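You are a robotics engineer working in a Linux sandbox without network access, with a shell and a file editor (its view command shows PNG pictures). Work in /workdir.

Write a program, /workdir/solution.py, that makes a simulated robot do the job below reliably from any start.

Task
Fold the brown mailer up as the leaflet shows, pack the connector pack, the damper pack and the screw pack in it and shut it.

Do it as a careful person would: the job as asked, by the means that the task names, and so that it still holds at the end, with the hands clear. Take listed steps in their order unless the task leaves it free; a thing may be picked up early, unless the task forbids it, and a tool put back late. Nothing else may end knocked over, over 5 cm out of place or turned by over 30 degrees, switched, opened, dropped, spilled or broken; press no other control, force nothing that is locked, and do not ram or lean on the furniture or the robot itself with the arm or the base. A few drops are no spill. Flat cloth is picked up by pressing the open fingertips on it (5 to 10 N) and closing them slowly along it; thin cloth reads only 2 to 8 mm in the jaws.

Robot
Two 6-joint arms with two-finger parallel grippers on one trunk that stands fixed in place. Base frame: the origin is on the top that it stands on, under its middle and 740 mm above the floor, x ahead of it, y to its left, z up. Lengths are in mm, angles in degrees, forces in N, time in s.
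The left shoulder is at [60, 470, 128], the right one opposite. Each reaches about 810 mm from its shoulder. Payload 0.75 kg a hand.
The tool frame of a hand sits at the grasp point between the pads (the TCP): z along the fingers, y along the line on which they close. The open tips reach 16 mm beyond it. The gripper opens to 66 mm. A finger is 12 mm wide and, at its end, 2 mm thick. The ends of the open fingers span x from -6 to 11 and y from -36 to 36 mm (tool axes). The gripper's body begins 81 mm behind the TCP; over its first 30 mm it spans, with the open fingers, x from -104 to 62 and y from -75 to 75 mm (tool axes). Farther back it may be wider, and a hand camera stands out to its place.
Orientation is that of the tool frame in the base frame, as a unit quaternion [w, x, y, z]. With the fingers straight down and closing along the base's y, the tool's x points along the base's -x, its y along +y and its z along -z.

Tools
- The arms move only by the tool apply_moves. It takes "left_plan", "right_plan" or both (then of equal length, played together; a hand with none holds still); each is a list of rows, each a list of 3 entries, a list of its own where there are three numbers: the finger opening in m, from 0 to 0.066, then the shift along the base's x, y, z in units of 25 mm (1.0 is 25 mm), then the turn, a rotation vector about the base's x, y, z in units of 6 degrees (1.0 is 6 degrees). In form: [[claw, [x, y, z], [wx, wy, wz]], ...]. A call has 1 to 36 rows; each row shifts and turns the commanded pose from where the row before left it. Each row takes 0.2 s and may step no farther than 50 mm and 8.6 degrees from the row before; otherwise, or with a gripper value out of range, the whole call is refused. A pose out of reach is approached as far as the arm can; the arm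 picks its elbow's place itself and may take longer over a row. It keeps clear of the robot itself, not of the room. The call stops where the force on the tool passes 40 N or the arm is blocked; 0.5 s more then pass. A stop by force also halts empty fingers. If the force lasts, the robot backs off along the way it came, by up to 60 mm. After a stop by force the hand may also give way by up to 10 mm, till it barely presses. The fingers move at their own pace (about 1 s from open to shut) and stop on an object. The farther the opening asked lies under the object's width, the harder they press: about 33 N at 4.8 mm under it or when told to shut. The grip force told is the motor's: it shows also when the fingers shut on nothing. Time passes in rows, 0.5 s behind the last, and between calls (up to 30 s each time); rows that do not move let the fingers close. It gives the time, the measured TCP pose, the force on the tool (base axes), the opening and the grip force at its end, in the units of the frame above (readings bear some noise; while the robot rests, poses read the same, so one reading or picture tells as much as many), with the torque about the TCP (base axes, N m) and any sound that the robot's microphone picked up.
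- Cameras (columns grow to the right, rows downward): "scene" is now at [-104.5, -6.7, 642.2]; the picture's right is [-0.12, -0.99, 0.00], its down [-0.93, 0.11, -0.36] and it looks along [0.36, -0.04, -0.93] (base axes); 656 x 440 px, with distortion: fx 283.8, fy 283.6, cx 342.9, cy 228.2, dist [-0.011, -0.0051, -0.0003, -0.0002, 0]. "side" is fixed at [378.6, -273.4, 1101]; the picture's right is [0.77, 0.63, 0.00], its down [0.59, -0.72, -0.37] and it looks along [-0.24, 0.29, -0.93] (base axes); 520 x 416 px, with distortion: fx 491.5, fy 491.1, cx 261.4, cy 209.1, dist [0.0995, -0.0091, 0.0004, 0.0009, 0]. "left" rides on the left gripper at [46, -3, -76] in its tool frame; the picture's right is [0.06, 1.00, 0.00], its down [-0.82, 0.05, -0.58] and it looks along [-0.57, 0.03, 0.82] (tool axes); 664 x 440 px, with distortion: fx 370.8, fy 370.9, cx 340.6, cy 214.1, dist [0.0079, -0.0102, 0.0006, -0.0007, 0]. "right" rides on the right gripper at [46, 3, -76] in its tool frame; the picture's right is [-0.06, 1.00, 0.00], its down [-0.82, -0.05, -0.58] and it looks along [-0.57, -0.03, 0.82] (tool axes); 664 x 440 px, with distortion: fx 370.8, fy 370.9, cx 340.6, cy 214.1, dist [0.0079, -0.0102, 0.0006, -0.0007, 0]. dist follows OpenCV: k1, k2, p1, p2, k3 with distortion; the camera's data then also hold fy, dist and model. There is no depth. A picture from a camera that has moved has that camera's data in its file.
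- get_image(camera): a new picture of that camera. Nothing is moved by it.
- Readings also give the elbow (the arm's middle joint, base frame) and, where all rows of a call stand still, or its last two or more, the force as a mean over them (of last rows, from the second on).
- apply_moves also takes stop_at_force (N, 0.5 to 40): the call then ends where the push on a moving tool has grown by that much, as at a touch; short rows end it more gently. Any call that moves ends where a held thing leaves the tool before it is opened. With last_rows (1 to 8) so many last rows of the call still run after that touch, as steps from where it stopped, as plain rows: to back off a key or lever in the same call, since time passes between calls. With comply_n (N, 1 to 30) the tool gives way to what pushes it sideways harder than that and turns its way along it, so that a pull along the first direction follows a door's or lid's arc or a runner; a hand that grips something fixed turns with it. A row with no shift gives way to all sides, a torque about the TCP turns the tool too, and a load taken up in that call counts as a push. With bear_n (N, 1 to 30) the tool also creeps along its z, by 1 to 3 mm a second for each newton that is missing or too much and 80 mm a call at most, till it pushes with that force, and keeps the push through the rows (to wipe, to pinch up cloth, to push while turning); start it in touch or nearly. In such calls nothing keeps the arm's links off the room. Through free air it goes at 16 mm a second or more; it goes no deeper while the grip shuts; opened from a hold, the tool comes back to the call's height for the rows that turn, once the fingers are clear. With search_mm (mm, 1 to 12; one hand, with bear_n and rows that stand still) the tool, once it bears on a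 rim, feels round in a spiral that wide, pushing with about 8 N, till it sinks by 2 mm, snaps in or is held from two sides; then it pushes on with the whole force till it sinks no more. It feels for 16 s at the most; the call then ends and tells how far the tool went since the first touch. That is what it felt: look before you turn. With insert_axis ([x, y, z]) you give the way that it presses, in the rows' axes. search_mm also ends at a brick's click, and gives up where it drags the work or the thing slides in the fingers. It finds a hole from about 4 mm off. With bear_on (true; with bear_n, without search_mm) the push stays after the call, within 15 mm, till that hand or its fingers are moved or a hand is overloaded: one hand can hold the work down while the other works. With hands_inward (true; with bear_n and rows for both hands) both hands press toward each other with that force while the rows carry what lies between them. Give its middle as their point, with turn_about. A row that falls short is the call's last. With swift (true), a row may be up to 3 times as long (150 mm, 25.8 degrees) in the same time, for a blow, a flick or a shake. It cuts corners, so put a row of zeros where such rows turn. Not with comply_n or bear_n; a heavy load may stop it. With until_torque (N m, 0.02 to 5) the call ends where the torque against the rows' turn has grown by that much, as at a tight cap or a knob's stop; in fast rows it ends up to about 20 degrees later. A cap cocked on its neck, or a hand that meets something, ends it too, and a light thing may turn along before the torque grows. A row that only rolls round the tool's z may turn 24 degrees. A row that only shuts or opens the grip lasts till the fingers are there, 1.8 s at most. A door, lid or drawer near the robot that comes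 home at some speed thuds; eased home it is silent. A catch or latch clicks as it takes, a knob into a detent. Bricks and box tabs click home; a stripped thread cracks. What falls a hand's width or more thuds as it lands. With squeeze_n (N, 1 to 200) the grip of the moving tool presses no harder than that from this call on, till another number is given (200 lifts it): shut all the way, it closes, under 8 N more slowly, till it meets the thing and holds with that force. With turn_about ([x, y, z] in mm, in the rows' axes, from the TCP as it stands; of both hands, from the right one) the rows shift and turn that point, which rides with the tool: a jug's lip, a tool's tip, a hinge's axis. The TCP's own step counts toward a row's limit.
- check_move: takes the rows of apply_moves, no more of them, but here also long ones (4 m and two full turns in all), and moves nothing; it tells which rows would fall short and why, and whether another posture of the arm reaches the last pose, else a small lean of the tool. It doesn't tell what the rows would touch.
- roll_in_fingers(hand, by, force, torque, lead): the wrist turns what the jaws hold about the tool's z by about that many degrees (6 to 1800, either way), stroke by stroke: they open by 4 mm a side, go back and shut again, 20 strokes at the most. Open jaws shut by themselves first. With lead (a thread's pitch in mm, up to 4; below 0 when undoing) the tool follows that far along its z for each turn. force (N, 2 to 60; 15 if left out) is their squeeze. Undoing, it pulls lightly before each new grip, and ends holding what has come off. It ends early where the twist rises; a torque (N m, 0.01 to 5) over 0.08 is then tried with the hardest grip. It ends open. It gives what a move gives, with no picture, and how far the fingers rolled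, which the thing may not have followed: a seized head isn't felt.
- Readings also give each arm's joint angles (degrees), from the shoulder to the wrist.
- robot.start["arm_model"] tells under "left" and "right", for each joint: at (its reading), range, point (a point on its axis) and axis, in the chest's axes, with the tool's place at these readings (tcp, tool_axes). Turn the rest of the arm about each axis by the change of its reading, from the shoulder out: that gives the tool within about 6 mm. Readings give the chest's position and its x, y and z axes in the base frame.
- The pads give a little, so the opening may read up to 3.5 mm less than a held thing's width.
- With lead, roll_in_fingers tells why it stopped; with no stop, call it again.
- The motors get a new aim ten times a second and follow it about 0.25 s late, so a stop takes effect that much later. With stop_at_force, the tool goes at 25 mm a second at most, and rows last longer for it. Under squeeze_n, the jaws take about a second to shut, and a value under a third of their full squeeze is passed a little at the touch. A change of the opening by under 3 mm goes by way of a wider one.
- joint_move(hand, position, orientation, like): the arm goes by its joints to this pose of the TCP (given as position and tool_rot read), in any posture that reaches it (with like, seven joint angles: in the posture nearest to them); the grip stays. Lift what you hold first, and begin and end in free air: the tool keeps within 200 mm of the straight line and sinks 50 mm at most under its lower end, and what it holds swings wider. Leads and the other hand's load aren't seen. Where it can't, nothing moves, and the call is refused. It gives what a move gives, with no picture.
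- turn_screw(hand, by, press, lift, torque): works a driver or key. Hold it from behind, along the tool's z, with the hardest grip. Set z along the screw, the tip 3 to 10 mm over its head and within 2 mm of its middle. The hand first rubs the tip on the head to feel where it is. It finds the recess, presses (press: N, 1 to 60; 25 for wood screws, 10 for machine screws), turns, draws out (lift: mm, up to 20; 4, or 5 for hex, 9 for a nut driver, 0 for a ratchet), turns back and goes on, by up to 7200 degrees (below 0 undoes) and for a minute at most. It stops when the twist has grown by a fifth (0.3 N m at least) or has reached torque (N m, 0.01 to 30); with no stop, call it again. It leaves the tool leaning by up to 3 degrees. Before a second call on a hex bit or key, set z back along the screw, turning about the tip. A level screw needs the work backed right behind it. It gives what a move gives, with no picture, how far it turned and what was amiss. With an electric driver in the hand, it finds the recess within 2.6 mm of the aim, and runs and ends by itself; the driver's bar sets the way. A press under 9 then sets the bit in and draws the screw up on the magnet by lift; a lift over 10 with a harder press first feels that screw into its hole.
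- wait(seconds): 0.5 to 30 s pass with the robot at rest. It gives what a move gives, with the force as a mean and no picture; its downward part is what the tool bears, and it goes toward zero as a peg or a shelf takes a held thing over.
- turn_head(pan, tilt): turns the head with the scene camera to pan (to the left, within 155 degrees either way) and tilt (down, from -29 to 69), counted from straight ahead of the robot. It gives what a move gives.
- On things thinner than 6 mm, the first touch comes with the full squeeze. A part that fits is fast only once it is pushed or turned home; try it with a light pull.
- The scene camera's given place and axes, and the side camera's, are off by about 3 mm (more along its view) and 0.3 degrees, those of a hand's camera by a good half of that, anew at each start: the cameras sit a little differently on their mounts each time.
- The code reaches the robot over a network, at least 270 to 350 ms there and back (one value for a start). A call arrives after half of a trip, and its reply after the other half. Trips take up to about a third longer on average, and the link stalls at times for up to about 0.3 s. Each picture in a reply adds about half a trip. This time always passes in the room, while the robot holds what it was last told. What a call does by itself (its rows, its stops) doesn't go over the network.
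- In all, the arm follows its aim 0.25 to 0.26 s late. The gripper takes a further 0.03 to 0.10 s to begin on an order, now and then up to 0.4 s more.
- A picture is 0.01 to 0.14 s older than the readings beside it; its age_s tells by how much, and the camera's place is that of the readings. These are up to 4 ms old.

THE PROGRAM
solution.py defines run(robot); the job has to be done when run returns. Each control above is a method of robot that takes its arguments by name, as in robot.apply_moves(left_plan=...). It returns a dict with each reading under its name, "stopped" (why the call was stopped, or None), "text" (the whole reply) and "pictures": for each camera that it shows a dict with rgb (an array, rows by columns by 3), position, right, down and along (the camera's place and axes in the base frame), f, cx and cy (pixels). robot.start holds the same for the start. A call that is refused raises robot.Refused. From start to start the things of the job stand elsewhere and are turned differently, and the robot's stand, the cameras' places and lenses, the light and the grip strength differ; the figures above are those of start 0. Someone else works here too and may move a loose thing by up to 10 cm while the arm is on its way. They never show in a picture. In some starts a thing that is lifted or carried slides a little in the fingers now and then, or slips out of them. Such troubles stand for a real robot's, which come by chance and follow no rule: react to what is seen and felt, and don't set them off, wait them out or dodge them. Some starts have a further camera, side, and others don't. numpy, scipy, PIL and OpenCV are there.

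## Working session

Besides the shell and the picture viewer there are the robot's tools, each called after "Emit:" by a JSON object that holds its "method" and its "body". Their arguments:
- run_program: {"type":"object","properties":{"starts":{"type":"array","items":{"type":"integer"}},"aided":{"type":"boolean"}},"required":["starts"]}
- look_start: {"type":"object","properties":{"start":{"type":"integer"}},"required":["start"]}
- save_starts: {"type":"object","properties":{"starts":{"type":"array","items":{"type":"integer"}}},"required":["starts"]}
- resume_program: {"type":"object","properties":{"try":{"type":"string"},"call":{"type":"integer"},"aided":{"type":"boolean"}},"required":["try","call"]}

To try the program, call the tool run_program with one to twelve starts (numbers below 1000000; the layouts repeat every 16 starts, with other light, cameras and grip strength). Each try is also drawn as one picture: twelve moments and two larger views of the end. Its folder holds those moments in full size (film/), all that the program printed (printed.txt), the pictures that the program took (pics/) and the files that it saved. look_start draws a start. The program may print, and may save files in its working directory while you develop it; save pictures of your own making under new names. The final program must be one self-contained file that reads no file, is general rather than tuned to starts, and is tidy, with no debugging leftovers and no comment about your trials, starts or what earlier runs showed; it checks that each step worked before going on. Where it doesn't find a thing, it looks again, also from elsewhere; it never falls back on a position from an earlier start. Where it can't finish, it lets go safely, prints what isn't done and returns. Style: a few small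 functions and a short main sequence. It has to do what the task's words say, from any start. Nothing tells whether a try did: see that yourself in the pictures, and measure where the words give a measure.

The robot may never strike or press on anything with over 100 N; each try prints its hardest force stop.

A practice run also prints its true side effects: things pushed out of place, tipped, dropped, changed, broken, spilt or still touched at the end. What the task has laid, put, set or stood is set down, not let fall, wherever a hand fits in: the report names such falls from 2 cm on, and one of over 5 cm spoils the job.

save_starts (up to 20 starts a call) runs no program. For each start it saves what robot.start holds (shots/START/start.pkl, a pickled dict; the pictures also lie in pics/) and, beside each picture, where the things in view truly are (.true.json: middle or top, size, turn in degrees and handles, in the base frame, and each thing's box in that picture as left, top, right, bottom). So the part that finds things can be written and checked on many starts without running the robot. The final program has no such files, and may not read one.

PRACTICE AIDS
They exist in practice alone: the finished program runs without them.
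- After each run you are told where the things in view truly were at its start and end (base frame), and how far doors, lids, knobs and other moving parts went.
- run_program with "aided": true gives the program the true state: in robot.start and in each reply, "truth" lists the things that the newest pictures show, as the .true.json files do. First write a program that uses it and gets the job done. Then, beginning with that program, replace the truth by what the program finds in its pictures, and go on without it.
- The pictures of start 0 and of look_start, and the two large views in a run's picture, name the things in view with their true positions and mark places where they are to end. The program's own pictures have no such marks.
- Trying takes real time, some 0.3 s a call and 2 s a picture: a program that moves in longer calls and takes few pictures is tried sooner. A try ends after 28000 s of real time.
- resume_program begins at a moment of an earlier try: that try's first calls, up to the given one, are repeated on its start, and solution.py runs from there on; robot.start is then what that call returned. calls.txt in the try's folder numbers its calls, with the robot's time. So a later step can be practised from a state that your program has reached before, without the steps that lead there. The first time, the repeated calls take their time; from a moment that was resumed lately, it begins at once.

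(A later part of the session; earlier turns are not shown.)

View /workdir/m0.png

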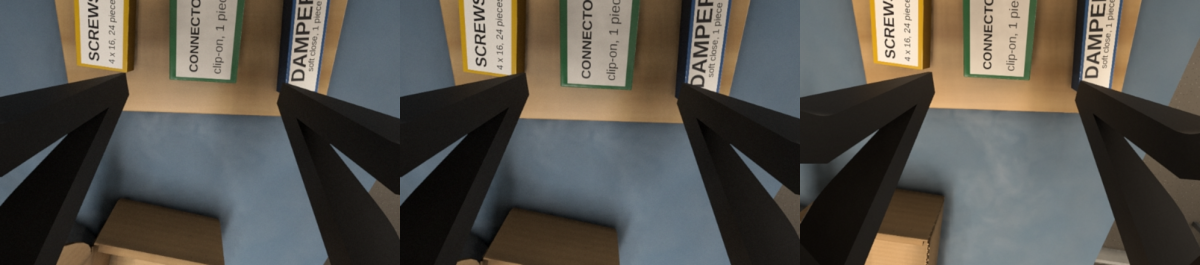

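```bash
cd /workdir/dev && ls && cat lib.py
```

```text
all.sh
blank_med.npy
cal.py
cal2.py
clear.py
crop.py
cv0.py
dbg.py
e1.py
e2.py
e3.py
e4.py
e5.py
e6.py
e7.py
hist.pkl
l.sh
layouts.pkl
lib.py
lib0.py
lib1.py
lib2.py
loc.py
log.txt
mont.py
pk.py
real.py
show.sh
sim.py
steps.py
steps1.py
steps2.py
steps3.py
t1.py
t2.py
vis.py
vis1.py
import re

import cv2
import numpy as np
from scipy.optimize import least_squares
from scipy.spatial.transform import Rotation as Rot

L, R = 1, -1
NAME = {L: 'left', R: 'right'}
TIP = np.array([4., 0, 16])
PLAY = np.array([.12, .5, .43, .24, .22, .2])


class Trouble(Exception):
    """A step did not work."""


class Stopped(Trouble):
    """The robot ended a move early."""


def expect(fact, problem):
    if not fact:
        raise Trouble(problem)


def vec(*v): return np.array(v, float)
def cos(a): return np.cos(np.radians(a))
def sin(a): return np.sin(np.radians(a))
def euler(axes, angles): return Rot.from_euler(axes, angles, degrees=True)
def at_most(length, v): return v * length / max(length, np.linalg.norm(v))
def flat(x, y, yaw): return Frame(vec(x, y, 0), euler('z', yaw))


class Frame:
    """A place and axes; for a hand, those of its fingertips, with the gap between them."""

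    def __init__(self, at, rot, gap=0):
        self.at, self.rot, self.gap = at, rot, gap

    @property
    def yaw(self): return np.degrees(np.arctan2(*self.rot.apply([1, 0, 0])[1::-1]))
    def world(self, p): return self.at + self.rot.apply(p)
    def local(self, p): return self.rot.inv().apply(p - self.at)
    def shifted(self, x=0, y=0, z=0): return Frame(self.at + (x, y, z), self.rot, self.gap)
    def back(self, by): return Frame(self.world((0, 0, -by)), self.rot, self.gap)
    def opened(self, gap): return Frame(self.at, self.rot, gap)
    def carry(self, other): return Frame(self.world(other.at), self.rot * other.rot, other.gap)
    def relative(self, other): return Frame(self.local(other.at), self.rot.inv() * other.rot, other.gap)

    def hinged(self, point, axis, angle):
        rot = self.rot * Rot.from_rotvec(vec(*axis) * angle, degrees=True)
        return Frame(self.world(point) - rot.apply(point), rot)

    def hand(self, p, heading, pitch, roll=0, gap=0, side=L):
        """A hand's pose in this frame; with no roll the jaws close sideways. Side R mirrors it."""
        return self.carry(Frame(vec(*p) * (1, side, 1), euler('ZYZ', [side * heading, 90 + pitch, side * roll]), gap))


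def shoulder(h): return vec(60, 470 * h, 128)


def forward(h, q):
    fore = euler('ZY', [q[0], q[1] + q[2]])
    tool = fore * euler('ZYZ', q[3:])
    elbow = shoulder(h) + euler('ZY', q[:2]).apply([60, 0, 300])
    return Frame(elbow + fore.apply([0, 0, 300]) + tool.apply(TIP + (0, 0, 199.7)), tool)


def joints(h, pose):
    wrist = pose.world(-TIP - (0, 0, 199.7)) - shoulder(h)
    span, upper, crank = min(np.linalg.norm(wrist), 605), np.hypot(60, 300), np.arctan2(60, 300)
    waist = np.arctan2(wrist[1], wrist[0])
    lean = np.arctan2(np.hypot(*wrist[:2]), wrist[2]) - np.arccos((upper ** 2 + span ** 2 - 300 ** 2) / (2 * upper * span))
    bend = np.arccos((span ** 2 - upper ** 2 - 300 ** 2) / (600 * upper))
    hand = (Rot.from_euler('ZY', [waist, lean + bend]).inv() * pose.rot).as_euler('ZYZ')
    return np.degrees(np.r_[waist, lean - crank, bend + crank, hand])


def droop(q):
    """By how many degrees each joint gives way under the arm's own weight."""
    _, a, b, c, d, _ = (q + np.eye(7, 6)).T
    height = 486 * cos(a) - 97 * sin(a) + (351 + 100 * cos(d)) * cos(a + b) - 100 * sin(a + b) * sin(d) * cos(c)
    return (height[6] - height[:6]) * (0, .092, .068, .266, .139, 0)


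def with_offsets(h, pose, offsets):
    q = joints(h, pose)
    moved = forward(h, q + offsets)
    return Frame(pose.at + moved.at - forward(h, q).at, moved.rot, pose.gap)


def between(h, start, end, n):
    """n steps from start to end: the tips go straight, the wrist turns by its joints."""
    turns = np.linspace(joints(h, start), joints(h, end), n + 1)
    places = np.linspace([*start.at, start.gap], [*end.at, end.gap], n + 1)
    return [Frame(p[:3], forward(h, q).rot, p[3]) for p, q in zip(places, turns)]


def rows_needed(h, start, end, step):
    way = between(h, start, end, 6)
    swing = 6 * max(np.degrees((b.rot * a.rot.inv()).magnitude()) for a, b in zip(way, way[1:]))
    return int(max(swing / 7.8, np.linalg.norm(end.at - start.at) / step, abs(end.gap - start.gap) / 13)) + 1


class Arms:
    """Moves the hands through poses, allowing for the joints' offsets, droop and friction."""

    def __init__(self, robot):
        self.robot, self.now = robot, robot.start
        self.offsets = {h: np.zeros(6) for h in NAME}
        self.lead = {h: np.zeros(6) for h in NAME}
        self.goal = {h: self.reading(h) for h in NAME}
        self.sent = {h: with_offsets(h, pose, -droop(joints(h, pose))) for h, pose in self.goal.items()}

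    def reading(self, h):
        rot = Rot.from_quat(np.roll(self.now[NAME[h] + '_tool_rot'], -1))
        return Frame(self.now[NAME[h] + '_position'] + rot.apply(TIP), rot, self.now[NAME[h] + '_finger_gap'])

    def pose(self, h): return with_offsets(h, self.reading(h), self.offsets[h])
    def force(self, h): return vec(*self.now[NAME[h] + '_wrist_force'])

    def row(self, h, pose):
        q = joints(h, pose)
        self.lead[h] = np.clip(self.lead[h] + 2 * (q - joints(h, self.goal[h])), -PLAY, PLAY)
        old, new = self.sent[h], with_offsets(h, pose, self.lead[h] - droop(q) - self.offsets[h])
        shift = at_most(49, new.world(-TIP) - old.world(-TIP))
        turn = at_most(8.5, (new.rot * old.rot.inv()).as_rotvec(degrees=True))
        rot = Rot.from_rotvec(turn, degrees=True) * old.rot
        self.sent[h], self.goal[h] = Frame(old.world(-TIP) + shift + rot.apply(TIP), rot), pose
        note_joints(h, joints(h, new))  # DBG
        return [float(np.clip(pose.gap, 0, 66)) / 1000, (shift / 25).tolist(), (turn / 6).tolist()]

    def move(self, paths, step=40, rest=0, loose=False, **options):
        """Leads each hand through its poses, step mm a row, then stands still for rest rows.

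        With loose, the fingers only guide the work, and the move goes on where it slides out of them."""
        paths = {h: [self.goal[h], *(p if isinstance(p, list) else [p])] for h, p in paths.items()}
        poses = []
        for k in range(max(map(len, paths.values())) - 1):
            legs = {h: (p[min(k, len(p) - 1)], p[min(k + 1, len(p) - 1)]) for h, p in paths.items()}
            n = max(rows_needed(h, *leg, step) for h, leg in legs.items())
            poses += zip(*[between(h, *leg, n)[1:] for h, leg in legs.items()])
        poses += poses[-1:] * rest
        while poses:
            plans = {NAME[h] + '_plan': [self.row(h, p[i]) for p in poses[:36]] for i, h in enumerate(paths)}
            self.now = self.robot.apply_moves(**plans, **options)
            note(self, paths)  # DBG
            if self.now['stopped']:
                for h in paths:
                    self.sent[h], self.goal[h] = self.reading(h), self.pose(h).opened(self.goal[h].gap)
                slid = re.search(r'row (\d+).*left the tool', self.now['text'])
                if not (loose and slid):
                    raise Stopped(self.now['stopped'])
                poses = poses[int(slid[1]) - 1:]
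            elif 'out of reach' in self.now['text']:
                raise Trouble('a pose was out of reach')
            else:
                poses = poses[36:]

    def pinch(self, *hands):
        self.move({h: self.goal[h].opened(0) for h in hands}, rest=2)
        expect(all(1 < self.reading(h).gap < 5 for h in hands), 'the card is not between the fingers')

    def press(self, h, force):
        """Lowers the aim until the hand presses down with about that force."""
        for _ in range(10):
            short = force - self.force(h)[2]
            if short < 2:
                return
            self.move({h: self.goal[h].shifted(z=-np.clip(short * .7, 2, 6))})
        raise Trouble('the hand found nothing to press on')
```

```bash
cd /workdir/dev && cat vis.py
```

```text
def blank():
    """The mailer's panels, name: (parent, point on the crease, its axis, clockwise outline), as they lie flat."""
    def both(half): return half + [(x, -y) for x, y in half[::-1]]
    panels = {'base': (None, None, None, both([(-59.2, 98.2), (59.2, 98.2)])),
              'front': ('base', (59.2, 0), (0, -1), both([(59.2, 95), (121.5, 95)])),
              'back': ('base', (-59.2, 0), (0, 1), both([(-122, 95), (-59.2, 95)])),
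              'lid': ('back', (-122, 0), (0, 1), both([(-235, 87), (-122, 87)])),
              'tuck': ('lid', (-235, 0), (0, 1), both([(-291, 62), (-285, 75), (-272, 81), (-235, 81)]))}
    ear = [(61.1, 95), (61.1, 149), (104, 149), (118, 124), (119, 95)]
    for h in NAME:
        for name, parent, y, outline in (
                ('front ear', 'front', 95, ear), ('back ear', 'back', 95, [(-x, y) for x, y in ear[::-1]]),
                ('outer', 'base', 98.2, [(-60, 98.2), (-60, 161.4), (60, 161.4), (60, 98.2)]),
                ('top', ('outer', h), 161.4, [(-56, 161.4), (-56, 168.2), (56, 168.2), (56, 161.4)]),
                ('inner', ('top', h), 168.2, [(-56, 168.2), (-53, 229.5), (53, 229.5), (56, 168.2)]),
                ('wing', 'lid', 87, [(-229, 87), (-210, 140), (-172, 140), (-152, 130), (-135, 113), (-126, 97), (-125, 87)])):
            panels[name, h] = (parent, (0, h * y), (h, 0), [(x, h * y) for x, y in outline[::h]])
    return panels


PANELS = blank()


def folded(box, angles):
    """For each panel, the frame that takes it from the flat blank to where it is at these crease angles."""
    frames = {'base': box}
    for name, (parent, point, axis, _) in PANELS.items():
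        if parent:
            frames[name] = frames[parent].hinged((*point, 1.5), (*axis, 0), angles[name]) if angles.get(name) else frames[parent]
    return frames


def rim(outline):
    """Points along an outline, and the outward normals there."""
    points, normals = [], []
    for a, b in zip(outline, outline[1:] + outline[:1]):
        side = vec(*b, 0) - (*a, 0)
        n = max(1, int(np.linalg.norm(side) / 5))
        points += [(*a, 1.5) + side * (i + .5) / n for i in range(n)]
        normals += [vec(-side[1], side[0], 0) / np.linalg.norm(side)] * n
    return np.array(points), np.array(normals)


RIMS = {name: rim(panel[3]) for name, panel in PANELS.items()}


def sample(image, px):
    found = cv2.remap(image, np.float32(px).reshape(len(px), -1, 2), None, cv2.INTER_LINEAR, borderMode=cv2.BORDER_REPLICATE)
    return found.reshape(px.shape[:-1] + image.shape[2:])


class View:
    """A picture with its camera."""

    def __init__(self, picture, hand=None, reading=None):
        self.hand, self.reading = hand, reading
        self.picture = picture  # DBG
        self.told = self.camera = Frame(vec(*picture['position']), Rot.from_matrix(np.transpose([picture[k] for k in ('right', 'down', 'along')])))
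        self.focal, self.middle = vec(picture['f'], picture.get('fy', picture['f'])), vec(picture['cx'], picture['cy'])
        self.dist = picture.get('dist', [0] * 5)
        self.rgb = cv2.GaussianBlur(np.float32(picture['rgb']), (0, 0), .8)
        self.warmth = (self.rgb[..., 0] - self.rgb[..., 2]) / (self.rgb.sum(2) + 30)
        bright = self.rgb.max(2)
        dark = cv2.morphologyEx(np.uint8((bright < .42 * np.percentile(bright, 90)) & (abs(self.warmth) < .1)), cv2.MORPH_OPEN, np.ones((5, 5)))
        self.dark = np.float32(cv2.dilate(dark, np.ones((9, 9))))

    def pixels(self, points):
        p = (points - self.camera.at) @ self.camera.rot.as_matrix()
        x, y = np.moveaxis(p[..., :2] / np.maximum(p[..., 2:], 5), -1, 0)
        k1, k2, p1, p2, k3 = self.dist
        r = np.minimum(x * x + y * y, 2.5)
        k = 1 + k1 * r + k2 * r ** 2 + k3 * r ** 3 + 2 * p1 * y + 2 * p2 * x
        return np.stack([x * k + p2 * r, y * k + p1 * r], -1) * self.focal + self.middle

    def shows(self, px):
        """Which of these pixels are in the picture and not on one of the robot's dark limbs."""
        return np.all((px > 2) & (px < vec(*self.dark.shape[::-1]) - 3), -1) & (sample(self.dark, px) < .1)

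    def silhouette(self, frames):
        mask = np.zeros_like(self.dark)
        for name, frame in frames.items():
            corners = frame.world([(*p, z) for p in PANELS[name][3] for z in (0, 3)])
            cv2.fillConvexPoly(mask, cv2.convexHull(np.int32(self.pixels(corners).round())), 1)
        return mask

    def contour(self, frames, reach):
        """Per panel: its points on the model's silhouette, their pixels, the outward direction and reach (mm) in pixels."""
        mask = self.silhouette(frames)
        for name, frame in frames.items():
            points, normals = RIMS[name]
            eye = frame.local(self.camera.at) - points
            points = points - np.outer(np.sign(eye[:, 2] * (eye * normals).sum(1)), (0, 0, 1.5))
            px = self.pixels(frame.world(points))
            out = (self.pixels(frame.world(points + np.cross(normals, (0, 0, 1)))) - px) @ [[0, -1], [1, 0]] * np.sign(eye[:, 2:])
            out /= np.linalg.norm(out, axis=1, keepdims=True) + 1e-9
            span = np.clip(reach * self.focal[0] / np.linalg.norm(eye, axis=1, keepdims=True), 2, 60)
            good = (sample(mask, px + 3 * out) + sample(mask, px + (span + 2) * out) < .1) & self.shows(px)
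            if good.any():
                yield name, points[good], px[good], out[good], span[good]

    def step(self, px, out):
        """How much warmer the colour is on the inner side of these pixels than on the outer."""
        return sample(self.warmth, px - out) - sample(self.warmth, px + out)

    def matches(self, frames, reach):
        """Pairs the model's silhouette with the card's edge near it."""
        for name, points, px, out, span in self.contour(frames, reach):
            probes = px + np.multiply.outer(np.linspace(-1, 1, 41), out * span)
            drop = self.step(probes, 1.5 * out)
            edge = probes[drop.argmax(0), np.arange(len(px))]
            good = (drop.max(0) > .045) & self.shows(edge)
            if good.any():
                yield self, name, points[good], edge[good], (out / span)[good]

    def agreement(self, frames):
        """The share of the model's silhouette that lies on an edge of the card."""
        steps = [self.step(px, 2 * out) for _, _, px, out, _ in self.contour(frames, 2)]
        return np.mean(np.concatenate(steps + [np.zeros(10)]) > .045)


class Eyes:
    """Keeps a model of the mailer, and of the errors of joints and cameras, fitted to pictures."""

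    def __init__(self, arms):
        self.arms = arms
        self.mounts = {h: np.zeros(6) for h in (L, R, None)}
        self.mailer = {**dict.fromkeys(PANELS, 0.), 'place': vec(180, -40, 0)}

    @property
    def box(self): return flat(*self.mailer['place'])

    def look(self, h=None):
        name = NAME.get(h, 'scene')
        return self.aim(View(self.arms.robot.get_image(camera=name)['pictures'][name], h, h and self.arms.reading(h)))

    def aim(self, view):
        h, camera = view.hand, view.told
        if h:
            camera = with_offsets(h, view.reading, self.arms.offsets[h]).carry(view.reading.relative(camera))
        view.camera = camera.carry(Frame(self.mounts[h][:3], Rot.from_rotvec(self.mounts[h][3:], degrees=True)))
        return view

    def fit(self, views, free, reaches=(16, 12, 8, 6, 4, 3, 2, 2)):
        """Adjusts free, a list of (dict, key, spread), to the pictures."""
        starts = [np.copy(store[key]) for store, key, _ in free]
        x = np.zeros(sum(s.size for s in starts))

        def adopt(x):
            for (store, key, spread), start, part in zip(free, starts, np.split(x, np.cumsum([s.size for s in starts]))):
                store[key] = start + spread * part.reshape(start.shape)
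            for view in views:
                self.aim(view)
            return folded(self.box, self.mailer)

        def misses(x):
            frames = adopt(x)
            return 4 * np.concatenate([((view.pixels(frames[name].world(points)) - edge) * out).sum(1)
                                       for view, name, points, edge, out in pairs])
        for reach in reaches:
            frames = adopt(x)
            pairs = [pair for view in views for pair in view.matches(frames, reach)]
            if not pairs:
                break
            miss = misses(x)
            slopes = np.array([misses(x + .01 * unit) - miss for unit in np.eye(len(x))]) / .01
            change = np.zeros_like(x)
            for _ in range(8):
                weighted = slopes * .3 / (1 + (miss + change @ slopes) ** 2)
                change = -np.linalg.solve(weighted @ slopes.T + np.eye(len(x)), weighted @ miss + x)
            x = x + change
        adopt(x)

    def calibrate(self, views):
        free = [(self.mailer, 'place', vec(8, 8, 2)), (self.mounts, None, vec(3, 3, 5, .3, .3, .3))]
        for h in NAME:
            free += [(self.arms.offsets, h, vec(1, 1, 1, 3, 3, 3)), (self.mounts, h, vec(2, 2, 3, .2, .2, .2))]
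        self.fit(views, free, (25, 20, 14, 10, 6, 4, 2, 1.5, 1.5))

    def search(self, view, far=160, turn=60):
        """Puts the model where its silhouette suits the picture best, within far mm and turn degrees."""
        shifts = np.arange(-far, far + 1, 8)
        grid = np.array([(x, y, 0) for x in shifts for y in shifts])
        best = []
        for yaw in np.arange(-turn, turn + 1, 4):
            place = self.mailer['place'] + (0, 0, yaw)
            frames = folded(flat(*place), self.mailer)
            steps = [view.step(view.pixels(frames[name].world(points[::3]) + grid[:, None]), 4 * out[::3])
                     for name, points, _, out, _ in view.contour(frames, 8)]
            score = np.clip(np.hstack(steps), -.15, .15).mean(1)
            best.append((score.max(), *place + grid[score.argmax()]))
        self.mailer['place'] = vec(*max(best)[1:])

    def locate(self, *creases, hands=()):
        """Measures where the mailer is and how far these creases are bent."""
        views = [self.look(h) for h in (None, *hands)]
        before = dict(self.mailer)  # DBG
        if CHEAT: self.mailer.update(true_angles(), place=vec(*true_box().at[:2], true_box().yaw))  # DBG
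        free = [(self.mailer, 'place', vec(10, 10, 3))] + [(self.mailer, c, 15) for c in creases]
        self.fit(views, free)
        if views[0].agreement(folded(self.box, self.mailer)) < .7:
            self.search(views[0])
            self.fit(views, free)
        note_fit(self, views, creases, before)  # DBG
        return self.box


def table_edge(view):
    """The x at which the table's colour ends."""
    xs = np.arange(220, 520)
    profile = np.percentile(sample(view.warmth, view.pixels(vec(*[[(x, y, 0) for y in range(-350, 200, 5)] for x in xs]))), 15, axis=1)
    return xs[4 + np.argmax(profile[8:] - profile[:-8])]


PACKS = {'connector': (70, 52, 32), 'damper': (90, 28, 22), 'screw': (60, 40, 20)}
HUES = {'connector': (-.6, .8, -.2), 'damper': (-.7, 0, .7), 'screw': (.1, .03, -.13)}


def labels(image, length, width):
    """The white rectangles of about that size in an image, each with its misfit."""
    white = 2 * image.min(2) - image.max(2)
    for level in range(12, 220, 6):
        for blob in cv2.findContours(np.uint8(white > level), cv2.RETR_LIST, cv2.CHAIN_APPROX_SIMPLE)[0]:
            middle, (a, b), yaw = cv2.minAreaRect(blob)
            a, b, yaw = (a, b, yaw) if a > b else (b, a, yaw + 90)
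            misfit = abs(a - length) + abs(b - width) + 50 * (1 - cv2.contourArea(cv2.convexHull(blob)) / (a * b + 1))
            if misfit < 14:
                yield misfit, middle, vec(a, b), yaw


def frame_colour(image, middle, size, yaw):
    """The name of the pack whose colour frames this label."""
    def patch(margin):
        corners = np.int32(cv2.boxPoints((middle, tuple(size + margin), yaw)).round())
        return cv2.fillConvexPoly(np.zeros(image.shape[:2], np.uint8), corners, 1) > 0
    frame, label = (c / (c.sum(1, keepdims=True) + 30) for c in (image[patch(5) & ~patch(0)], image[patch(-4)]))
    return max(HUES, key=lambda name: np.percentile((frame - label.mean(0)) @ HUES[name], 75))


def find_pack(view, name, x, y, far):
    """Where a pack lies within far mm of (x, y), on the board or lower down; None if it is not seen."""
    rows, columns = np.mgrid[-far:far, -far:far]
    found = []
    for floor in (12, 1):
        length, width, height = PACKS[name]
        top = sample(view.rgb, view.pixels(np.dstack([x + columns, y + rows, np.full(rows.shape, floor + height)])))
        found += [(misfit, *middle, yaw % 180 - 180, floor) for misfit, middle, size, yaw in labels(top, .93 * length, .83 * width)
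                  if frame_colour(top, middle, size, yaw) == name]
    note_pack(view, name, found, x - far, y - far)  # DBG
    return flat(*min(found)[1:4]).shifted(x - far, y - far, min(found)[4]) if found else None
```

```bash
cd /workdir/dev && cat steps.py
```

```text
TABLE = flat(0, 0, 0)
def front(box, angle): return box.hinged((59.2, 0, 1.5), (0, -1, 0), angle)
def rear(box, angle): return box.hinged((-59.2, 0, 1.5), (0, 1, 0), angle)
def glide(box, goal, n=4): return [flat(*p) for p in np.linspace([*box.at[:2], box.yaw], [*goal.at[:2], goal.yaw], n + 1)[1:]]

def aside(h): return TABLE.hand((300, 260, 170), -75, 65, -30, side=h)

def survey(arms, eyes):
    arms.robot.turn_head(pan=0, tilt=63)
    arms.move({h: aside(h).opened(66) for h in NAME})
    scene = eyes.look()
    eyes.search(scene)
    eyes.fit([scene], [(eyes.mailer, 'place', vec(10, 10, 3))])
    views, over = [scene], flat(*eyes.box.at[:2], 0)
    for pose in (((40, 120, 160), -90, 25, -130), ((-30, 100, 110), -90, 55, -90), ((-30, 90, 130), -90, 90, -90),
                 ((0, 150, 120), -90, 90, 0), ((120, 100, 100), -135, 70, 0)):
        arms.move({h: over.hand(*pose, 66, h) for h in NAME}, rest=1)
        views += [eyes.look(h) for h in NAME]
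    eyes.calibrate(views)
    eyes.edge = table_edge(scene)
    note_fit(eyes, views, (), {}); log(eyes.edge, arms.offsets)  # DBG

def tow_to_edge(arms, eyes):
    for _ in range(4):
        box = eyes.box
        way = (eyes.edge + 4, -190) - box.world((59, -30, 0))[:2]
        if abs(way[0]) < 12 and abs(way[1]) < 45:
            return
        pin = TABLE.hand(box.world((20, 0, 3)), 70, 80, 0)
        arms.move({R: [pin.shifted(z=70), pin.shifted(z=10), pin.shifted(z=-3)], L: aside(L)})
        stroke = way * (1.05 + 14 / np.linalg.norm(way))
        parts = int(np.linalg.norm(stroke) / 45) + 1
        for _ in range(parts):
            arms.press(R, 8)
            arms.move({R: arms.goal[R].shifted(*stroke / parts)}, step=8)
        here = Frame(arms.pose(R).at, pin.rot)
        arms.move({R: [here, here.shifted(z=30), aside(R)]})
        eyes.mailer['place'] += (*way, 0)
        eyes.locate()
    raise Trouble('tow')

def raise_front_wall(arms, eyes):
    box, goal = eyes.locate(), flat(295, -200, -15)
    grip = TABLE.hand((92, -75, 1.5), 135, 0, 90)
    shut = front(box, 35).carry(grip)
    def near(x, z): return shut.shifted(*box.rot.apply((x, 0, z))).opened(66)
    arms.move({R: [near(10, 50), near(32, 25), near(32, -10)]})
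    arms.move({R: [near(-10, -10), shut]}, step=15)
    arms.pinch(R)
    arms.move({R: [front(b, a).carry(grip) for b, a in zip([box] + glide(box, goal), (60, 70, 80, 90, 102))]})
    arms.move({R: [front(goal, a).carry(grip) for a in (80, 60)]})
    free = arms.goal[R].opened(26)
    arms.move({R: [free, free.back(40).shifted(z=50)]})
    eyes.mailer.update(front=52, place=vec(*goal.at[:2], goal.yaw))

def raise_back_wall(arms, eyes):
    take_front_wall(arms, eyes, R)
    carry(arms, eyes, R, flat(295, -210, -60), flat(eyes.edge - 46, -150, -90))
    arms.move({R: [wall_grip(eyes.box, R, a) for a in (105, 120, 138, 138, 120, 100, 78)]})
    free = arms.goal[R].opened(24)
    arms.move({R: [free, free.back(70), eyes.box.hand((90, 0, 150), 180, 60, 90)]})
    eyes.mailer['front'] = 67
    box = eyes.locate('front')
    hold, steep = box.hand((18, 10, 4), 180, 60, 90), box.hand((5, 10, 20), 180, 72, 90)
    def push(angle, r, y=10, swing=0, off=2): return box.hand(rear(TABLE, angle).world((-59.2 - r, y, -off)), -swing, np.interp(angle, [0, 30, 70, 110, 165], [30, 15, 15, 22, 38]))
    under = push(0, 222, 66, 20, 20)
    arms.move({R: [steep.shifted(z=80), steep, hold.shifted(z=15)], L: [under.shifted(y=25, z=110), under.shifted(y=25), under]})
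    arms.move({R: hold.shifted(z=-10)}, step=10)
    arms.press(R, 16)
    arms.move({L: [push(*p) for p in ((8, 220, 66, 20), (20, 215, 60, 20), (35, 205, 50, 20), (50, 190, 40, 15), (65, 170, 25, 10), (75, 120, 10, 10), (75, 50, 10, 10))]}, step=25)
    snap(arms, 'behind')
    for a in (120, 135, 145, 152):
        arms.move({L: push(a, 50)}, step=10)
    snap(arms, 'over')
    arms.move({L: [push(a, 52, off=6) for a in (150, 125, 100, 75)]}, step=20)
    arms.move({R: [hold.shifted(z=5), hold.back(20).shifted(z=20), hold.back(70).shifted(z=30), hold.back(140)], L: [push(70, 70, off=70), push(70, 70, 150, 20, 100), aside(L)]})
    eyes.mailer.update(back=67, lid=-15)

def carry(arms, eyes, h, *goals):
    """The hand that grips the mailer slides it through the goals."""
    grip = eyes.box.relative(arms.goal[h])
    way = [eyes.box] + [b for start, goal in zip((eyes.box, *goals), goals) for b in glide(start, goal)]
    arms.move({h: [b.carry(grip) for b in way]})
    eyes.mailer['place'] = vec(*way[-1].at[:2], way[-1].yaw)

def wall_grip(box, h, angle, gap=0): return front(box, angle).hand((90, 58, 1.5), 204, 0, -90, gap, h)

def take_front_wall(arms, eyes, h):
    box = eyes.locate('front', 'back', 'lid')
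    def grip(angle, gap=0): return wall_grip(box, h, angle, gap)
    ready = grip(eyes.mailer['front'], 40)
    arms.move({h: [grip(88, 40).back(130), ready.back(55)]})
    arms.move({h: [ready, ready.opened(0), ready.opened(0), grip(88)]}, step=20)
    arms.pinch(h)
    eyes.mailer['front'] = 88

def park(arms, eyes, h, *goals):
    arms.move({h: arms.goal[h].shifted(z=arms.pose(h).at[2] + 1 - arms.goal[h].at[2])})
    carry(arms, eyes, h, *goals)
    arms.move({h: arms.goal[h].shifted(z=-6)})
    arms.press(h, 10)
    snap(arms, 'parked', el=40, dist=800)

def at_edge(eyes, h): return flat(eyes.edge - 58, -60, -25 * h)
def to_pole(h): return [flat(0, 0, -6 - 34 * h).carry(flat(x, y, 0)) for x, y in ((245, -55), (185, 35), (104, -28 + 18 * h))]

def fold_ear(arms, box, h, end):
    def push(angle, off=7, z=24):
        p = (end * (59.2 - 42 * sin(angle) + off * cos(angle)), 95 + 42 * cos(angle) + off * sin(angle) / 3, z)
        return box.hand(p, -90 + end * np.interp(angle, [-20, 45, 120, 160], [-25, 0, 0, 12]), 38, -90, side=h)
    arms.move({h: [push(-20, 22).back(20).shifted(z=60), push(-20, 22).back(20), push(-20, 22)]})
    arms.move({h: [push(a) for a in range(-10, 100, 20)]}, step=10)
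    arms.move({h: [push(a) for a in (110, 130, 150, 165)]}, step=10)
    snap(arms, 'ear', az=20 * h, el=50, dist=500)
    arms.move({h: [push(a) for a in (140, 115, 90)] + [push(90).back(100), aside(h)]}, step=20)

def over_side(box, h, y, z, pitch, gap=0):
    """A pose beside the side wall, with the upper fingertip at (y, z)."""
    p = np.interp(y, [110, 200], [10, 25]), y + gap / 2 * sin(pitch), z - gap / 2 * cos(pitch)
    return box.hand(p, -90, pitch, -90, gap, h)

def under_flap(box, h, angle, pitch=0): return over_side(box, h, 98.2 + 105 * cos(angle - 2), 1.5 + 105 * sin(angle - 2), pitch or 10 + angle / 4)

def raise_side(arms, eyes, h):
    park(arms, eyes, -h, flat(eyes.edge - 58, -60, -25 * h))
    box = eyes.locate('back', 'lid')
    arms.move({h: [over_side(box, h, *p) for p in ((265, 110, 30), (265, 40, 15), (255, -25, 10), (205, -25, 10))]})
    arms.move({h: [under_flap(box, h, a) for a in (0, 15, 30, 45, 60, 75, 90, 96)]}, step=15)
    snap(arms, 'up', az=box.yaw, el=10, dist=500)

def square_at_pole(arms, eyes):
    box = eyes.box
    arms.move({L: [under_flap(box, L, a) for a in (75, 55, 40)] + [over_side(box, L, 230, 110, 30), aside(L)]}, step=25)
    park(arms, eyes, R, *to_pole(L))
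    eyes.mailer.update({'back': 89, 'lid': -13, ('outer', L): 43})
    box = eyes.locate('back', 'lid', ('outer', L))
    arms.move({L: [over_side(box, L, 235, 130, 35), over_side(box, L, 228, 50, 30)]})
    arms.move({L: [under_flap(box, L, a, 30) for a in (30, 45, 60, 75, 90)]}, step=15)

def roll_side(arms, eyes, h):
    box = eyes.box
    def roll(b):
        r, pitch = np.interp(b, [90, 150], [35, 57]), np.interp(b, [0, 90, 140], [35, 52, 90])
        y, z = 98.2 - 6.8 * sin(min(b, 90)) - (r - 3) * sin(b) + 2 * cos(b), 64.7 + 6.8 * cos(min(b, 90)) + r * cos(b) + 2 * sin(b)
        return over_side(box, h, y, z, pitch, 58 if b < 90 else (103 - y) / sin(pitch))
    for b in ((20, 45, 70, 90), (110, 130, 150), (160,), (170, 180)):
        arms.move({h: [roll(x) for x in b]}, step=8, loose=True)
    arms.move({h: arms.goal[h].opened(0)}, rest=3, loose=True)
    free = arms.goal[h].opened(26)
    top = box.hand((5, 93, 66), -90, 90, -90, 0, h)
    arms.move({h: [free, free.back(75), top.shifted(z=15)]}, loose=True)
    arms.move({h: top.shifted(z=-4)}, step=8)
    arms.press(h, 20)
    arms.move({h: [top.shifted(z=25), aside(h)]})
    snap(arms, 'shut', az=box.yaw, el=30, dist=500)
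    eyes.mailer.update({(name, h): 90 for name in ('front ear', 'back ear', 'outer', 'top', 'inner')}, back=90, lid=-13)

def let_go(arms, h):
    free = Frame(arms.pose(h).at, arms.goal[h].rot)
    arms.move({h: [free, free.opened(30), free.opened(30).back(70), aside(h)]})

def ears(arms, eyes, h):
    take_front_wall(arms, eyes, -h)
    for ear, end, y in (('front ear', 1, -70), ('back ear', -1, -70 - 45 * h)):
        park(arms, eyes, -h, flat(240, y, -25 * h))
        fold_ear(arms, eyes.locate('back', 'lid'), h, end)
        eyes.mailer[ear, h] = 84

def hand_over(arms, eyes):
    park(arms, eyes, R, flat(240, -20, 10))
    let_go(arms, R)

def lid_at(box, angle): return box.carry(Frame(vec(-59.2, 0, 64.3), euler('y', angle)))

def bend_tuck(arms, eyes):
    park(arms, eyes, L, flat(270, -10, 25))
    box, lean = eyes.locate('lid'), eyes.mailer['lid']
    def grip(lid, tuck, gap=0): return lid_at(box, lid).hinged((0, 0, 113), (0, 1, 0), tuck).hand((0, 60, 143), -90, 30, 0, gap, R)
    ready = grip(lean, eyes.mailer['tuck'], 60)
    arms.move({R: [ready.back(110), ready.back(40)]})
    arms.move({R: ready}, step=15)
    arms.pinch(R)
    arms.move({R: [grip(lean, a) for a in (20, 40, 60, 80, 100, 122)]})
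    snap(arms, 'tuck', az=box.yaw - 40, el=25)
    arms.move({R: [grip(lean, a) for a in (100, 80, 60)]})
    free = arms.goal[R].opened(40)
    arms.move({R: [free, free.back(110), aside(R)]})
    eyes.mailer['tuck'] = 59

def stand_at_pole(arms, eyes):
    park(arms, eyes, L, flat(200, -10, 0), flat(120, -5, 0))
    let_go(arms, L)

def wings_in(arms, eyes):
    box, lean = eyes.locate('lid', 'tuck'), eyes.mailer['lid']
    def grip(h, lid, wing, gap=0): return lid_at(box, lid).hinged((0, 87 * h, 0), (0, 0, -h), wing).hand((0, 117, 58), -90, 46, 0, gap, h)
    ready = {h: grip(h, lean, 0, 50) for h in NAME}
    arms.move({h: [ready[h].shifted(90, 35 * h, 48), ready[h].shifted(-10, 5 * h, 48)] for h in NAME})
    arms.move({h: [ready[h], ready[h].opened(5)] for h in NAME}, step=15, rest=2)
    arms.move({h: [grip(h, lean, a, 5 * (a < 50)) for a in (5, 10, 15, 20, 30, 45, 50, 70, 92)] for h in NAME}, loose=True)
    arms.pinch(L, R)
    arms.move({h: [grip(h, a, 92) for a in (0, 10, 20, 30, 38)] for h in NAME}, step=10)
    snap(arms, 'in', az=box.yaw + 70, el=20)

def leave_wing(arms, h):
    free = arms.goal[h].opened(18)
    arms.move({h: free}, rest=2)
    arms.move({h: [free.back(58), aside(h)]})

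def pack_grip(name, place, spare): return place.hand((0, 0, PACKS[name][2] - 12), 180, 75, 180, PACKS[name][1] + spare)
def over_pack(name, place, height): return pack_grip(name, place, 40).shifted(*place.rot.apply((25, 0, height))).opened(66)

def pick_pack(arms, eyes, name):
    place = None
    for _ in range(8):
        if not place:
            arms.move({L: aside(L)})
            place, height = find_pack(eyes.look(), name, 140, 200, 300), 90
            expect(place, 'the pack is not to be seen')
            arms.move({L: over_pack(name, place, 140)})
        arms.move({L: over_pack(name, place, height)}, rest=1)
        guess, place = place, find_pack(eyes.look(L), name, *place.at[:2], 90)
        if place and height < 40 and np.linalg.norm(place.at - guess.at) < 5:
            grip = pack_grip(name, place, 12)
            arms.move({L: [grip.shifted(z=22), grip]}, step=10, stop_at_force=12)
            arms.move({L: grip.opened(0)}, rest=2)
            expect(abs(arms.pose(L).gap - PACKS[name][1]) < 5, 'the fingers missed the pack')
            return
        height = 35
    raise Trouble('the pack was not found')

SLOTS = {'connector': (-51, -8), 'damper': (6, -8), 'screw': (54, 8)}
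def pack(arms, eyes, name):
    box, (y, lean) = eyes.locate('lid'), SLOTS[name]
    pick_pack(arms, eyes, name)
    slot = box.carry(Frame(vec(-3, y, 5), euler('x', lean)))
    down, free = pack_grip(name, slot, 0).opened(0), pack_grip(name, slot, 5)
    arms.move({L: [arms.goal[L].shifted(z=85), down.shifted(*box.rot.apply((70, 100 - y, 90))), down.shifted(*box.rot.apply((50, 0, 85))), down.shifted(z=80)]})
    note_held(arms, name)  # DBG
    arms.move({L: down}, step=10)
    arms.move({L: free}, rest=2)
    arms.move({L: [free.shifted(z=70), free.shifted(*box.rot.apply((30, 0, 85))).opened(66)]}, step=20, rest=1)
    find_pack(eyes.look(L), name, *slot.at[:2], 90)
    arms.move({L: [free.shifted(*box.rot.apply((60, 0, 95))), aside(L)]})

def shut_lid(arms, eyes):
    box = eyes.box
    def astride(lid, pitch, gap): return lid_at(box, lid).hand((-2 + gap / 2 * sin(pitch), 15, 88 + gap / 2 * cos(pitch)), 0, pitch, 90, gap)
    leave_wing(arms, L)
    start = astride(38, 36, 58)
    arms.move({L: [start.back(70).shifted(y=100, z=30), start.back(70)]})
    arms.move({L: start}, step=10)
    snap(arms, 'start', az=box.yaw + 80, el=10)
    leave_wing(arms, R)
    for p in ((44, 51, 47), (50, 66, 38), (56, 66, 38), (62, 66, 38), (69, 66, 38), (73, 32, 46), (82, 20, 55), (92, 10, 60)):
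        arms.move({L: astride(*p)}, step=8, loose=True)
        snap(arms, 'tuck', az=box.yaw - 80, el=10)
    arms.press(L, 10)
    arms.move({L: [arms.goal[L].shifted(z=50), aside(L)]}, step=20)
    eyes.mailer.update(dict.fromkeys(PANELS, 90))
    eyes.locate('lid')
    snap(arms, 'end', az=box.yaw - 40, el=25)

def side(f, h):
    g = lambda arms, eyes: f(arms, eyes, h)
    g.__name__ = f.__name__ + NAME.get(h, h)
    return g

STEPS = [survey, tow_to_edge, raise_front_wall, raise_back_wall, side(ears, L), side(raise_side, L), square_at_pole, side(roll_side, L), hand_over,
         side(ears, R), side(raise_side, R), side(roll_side, R), bend_tuck, stand_at_pole, *[side(pack, n) for n in PACKS], wings_in, shut_lid]
```

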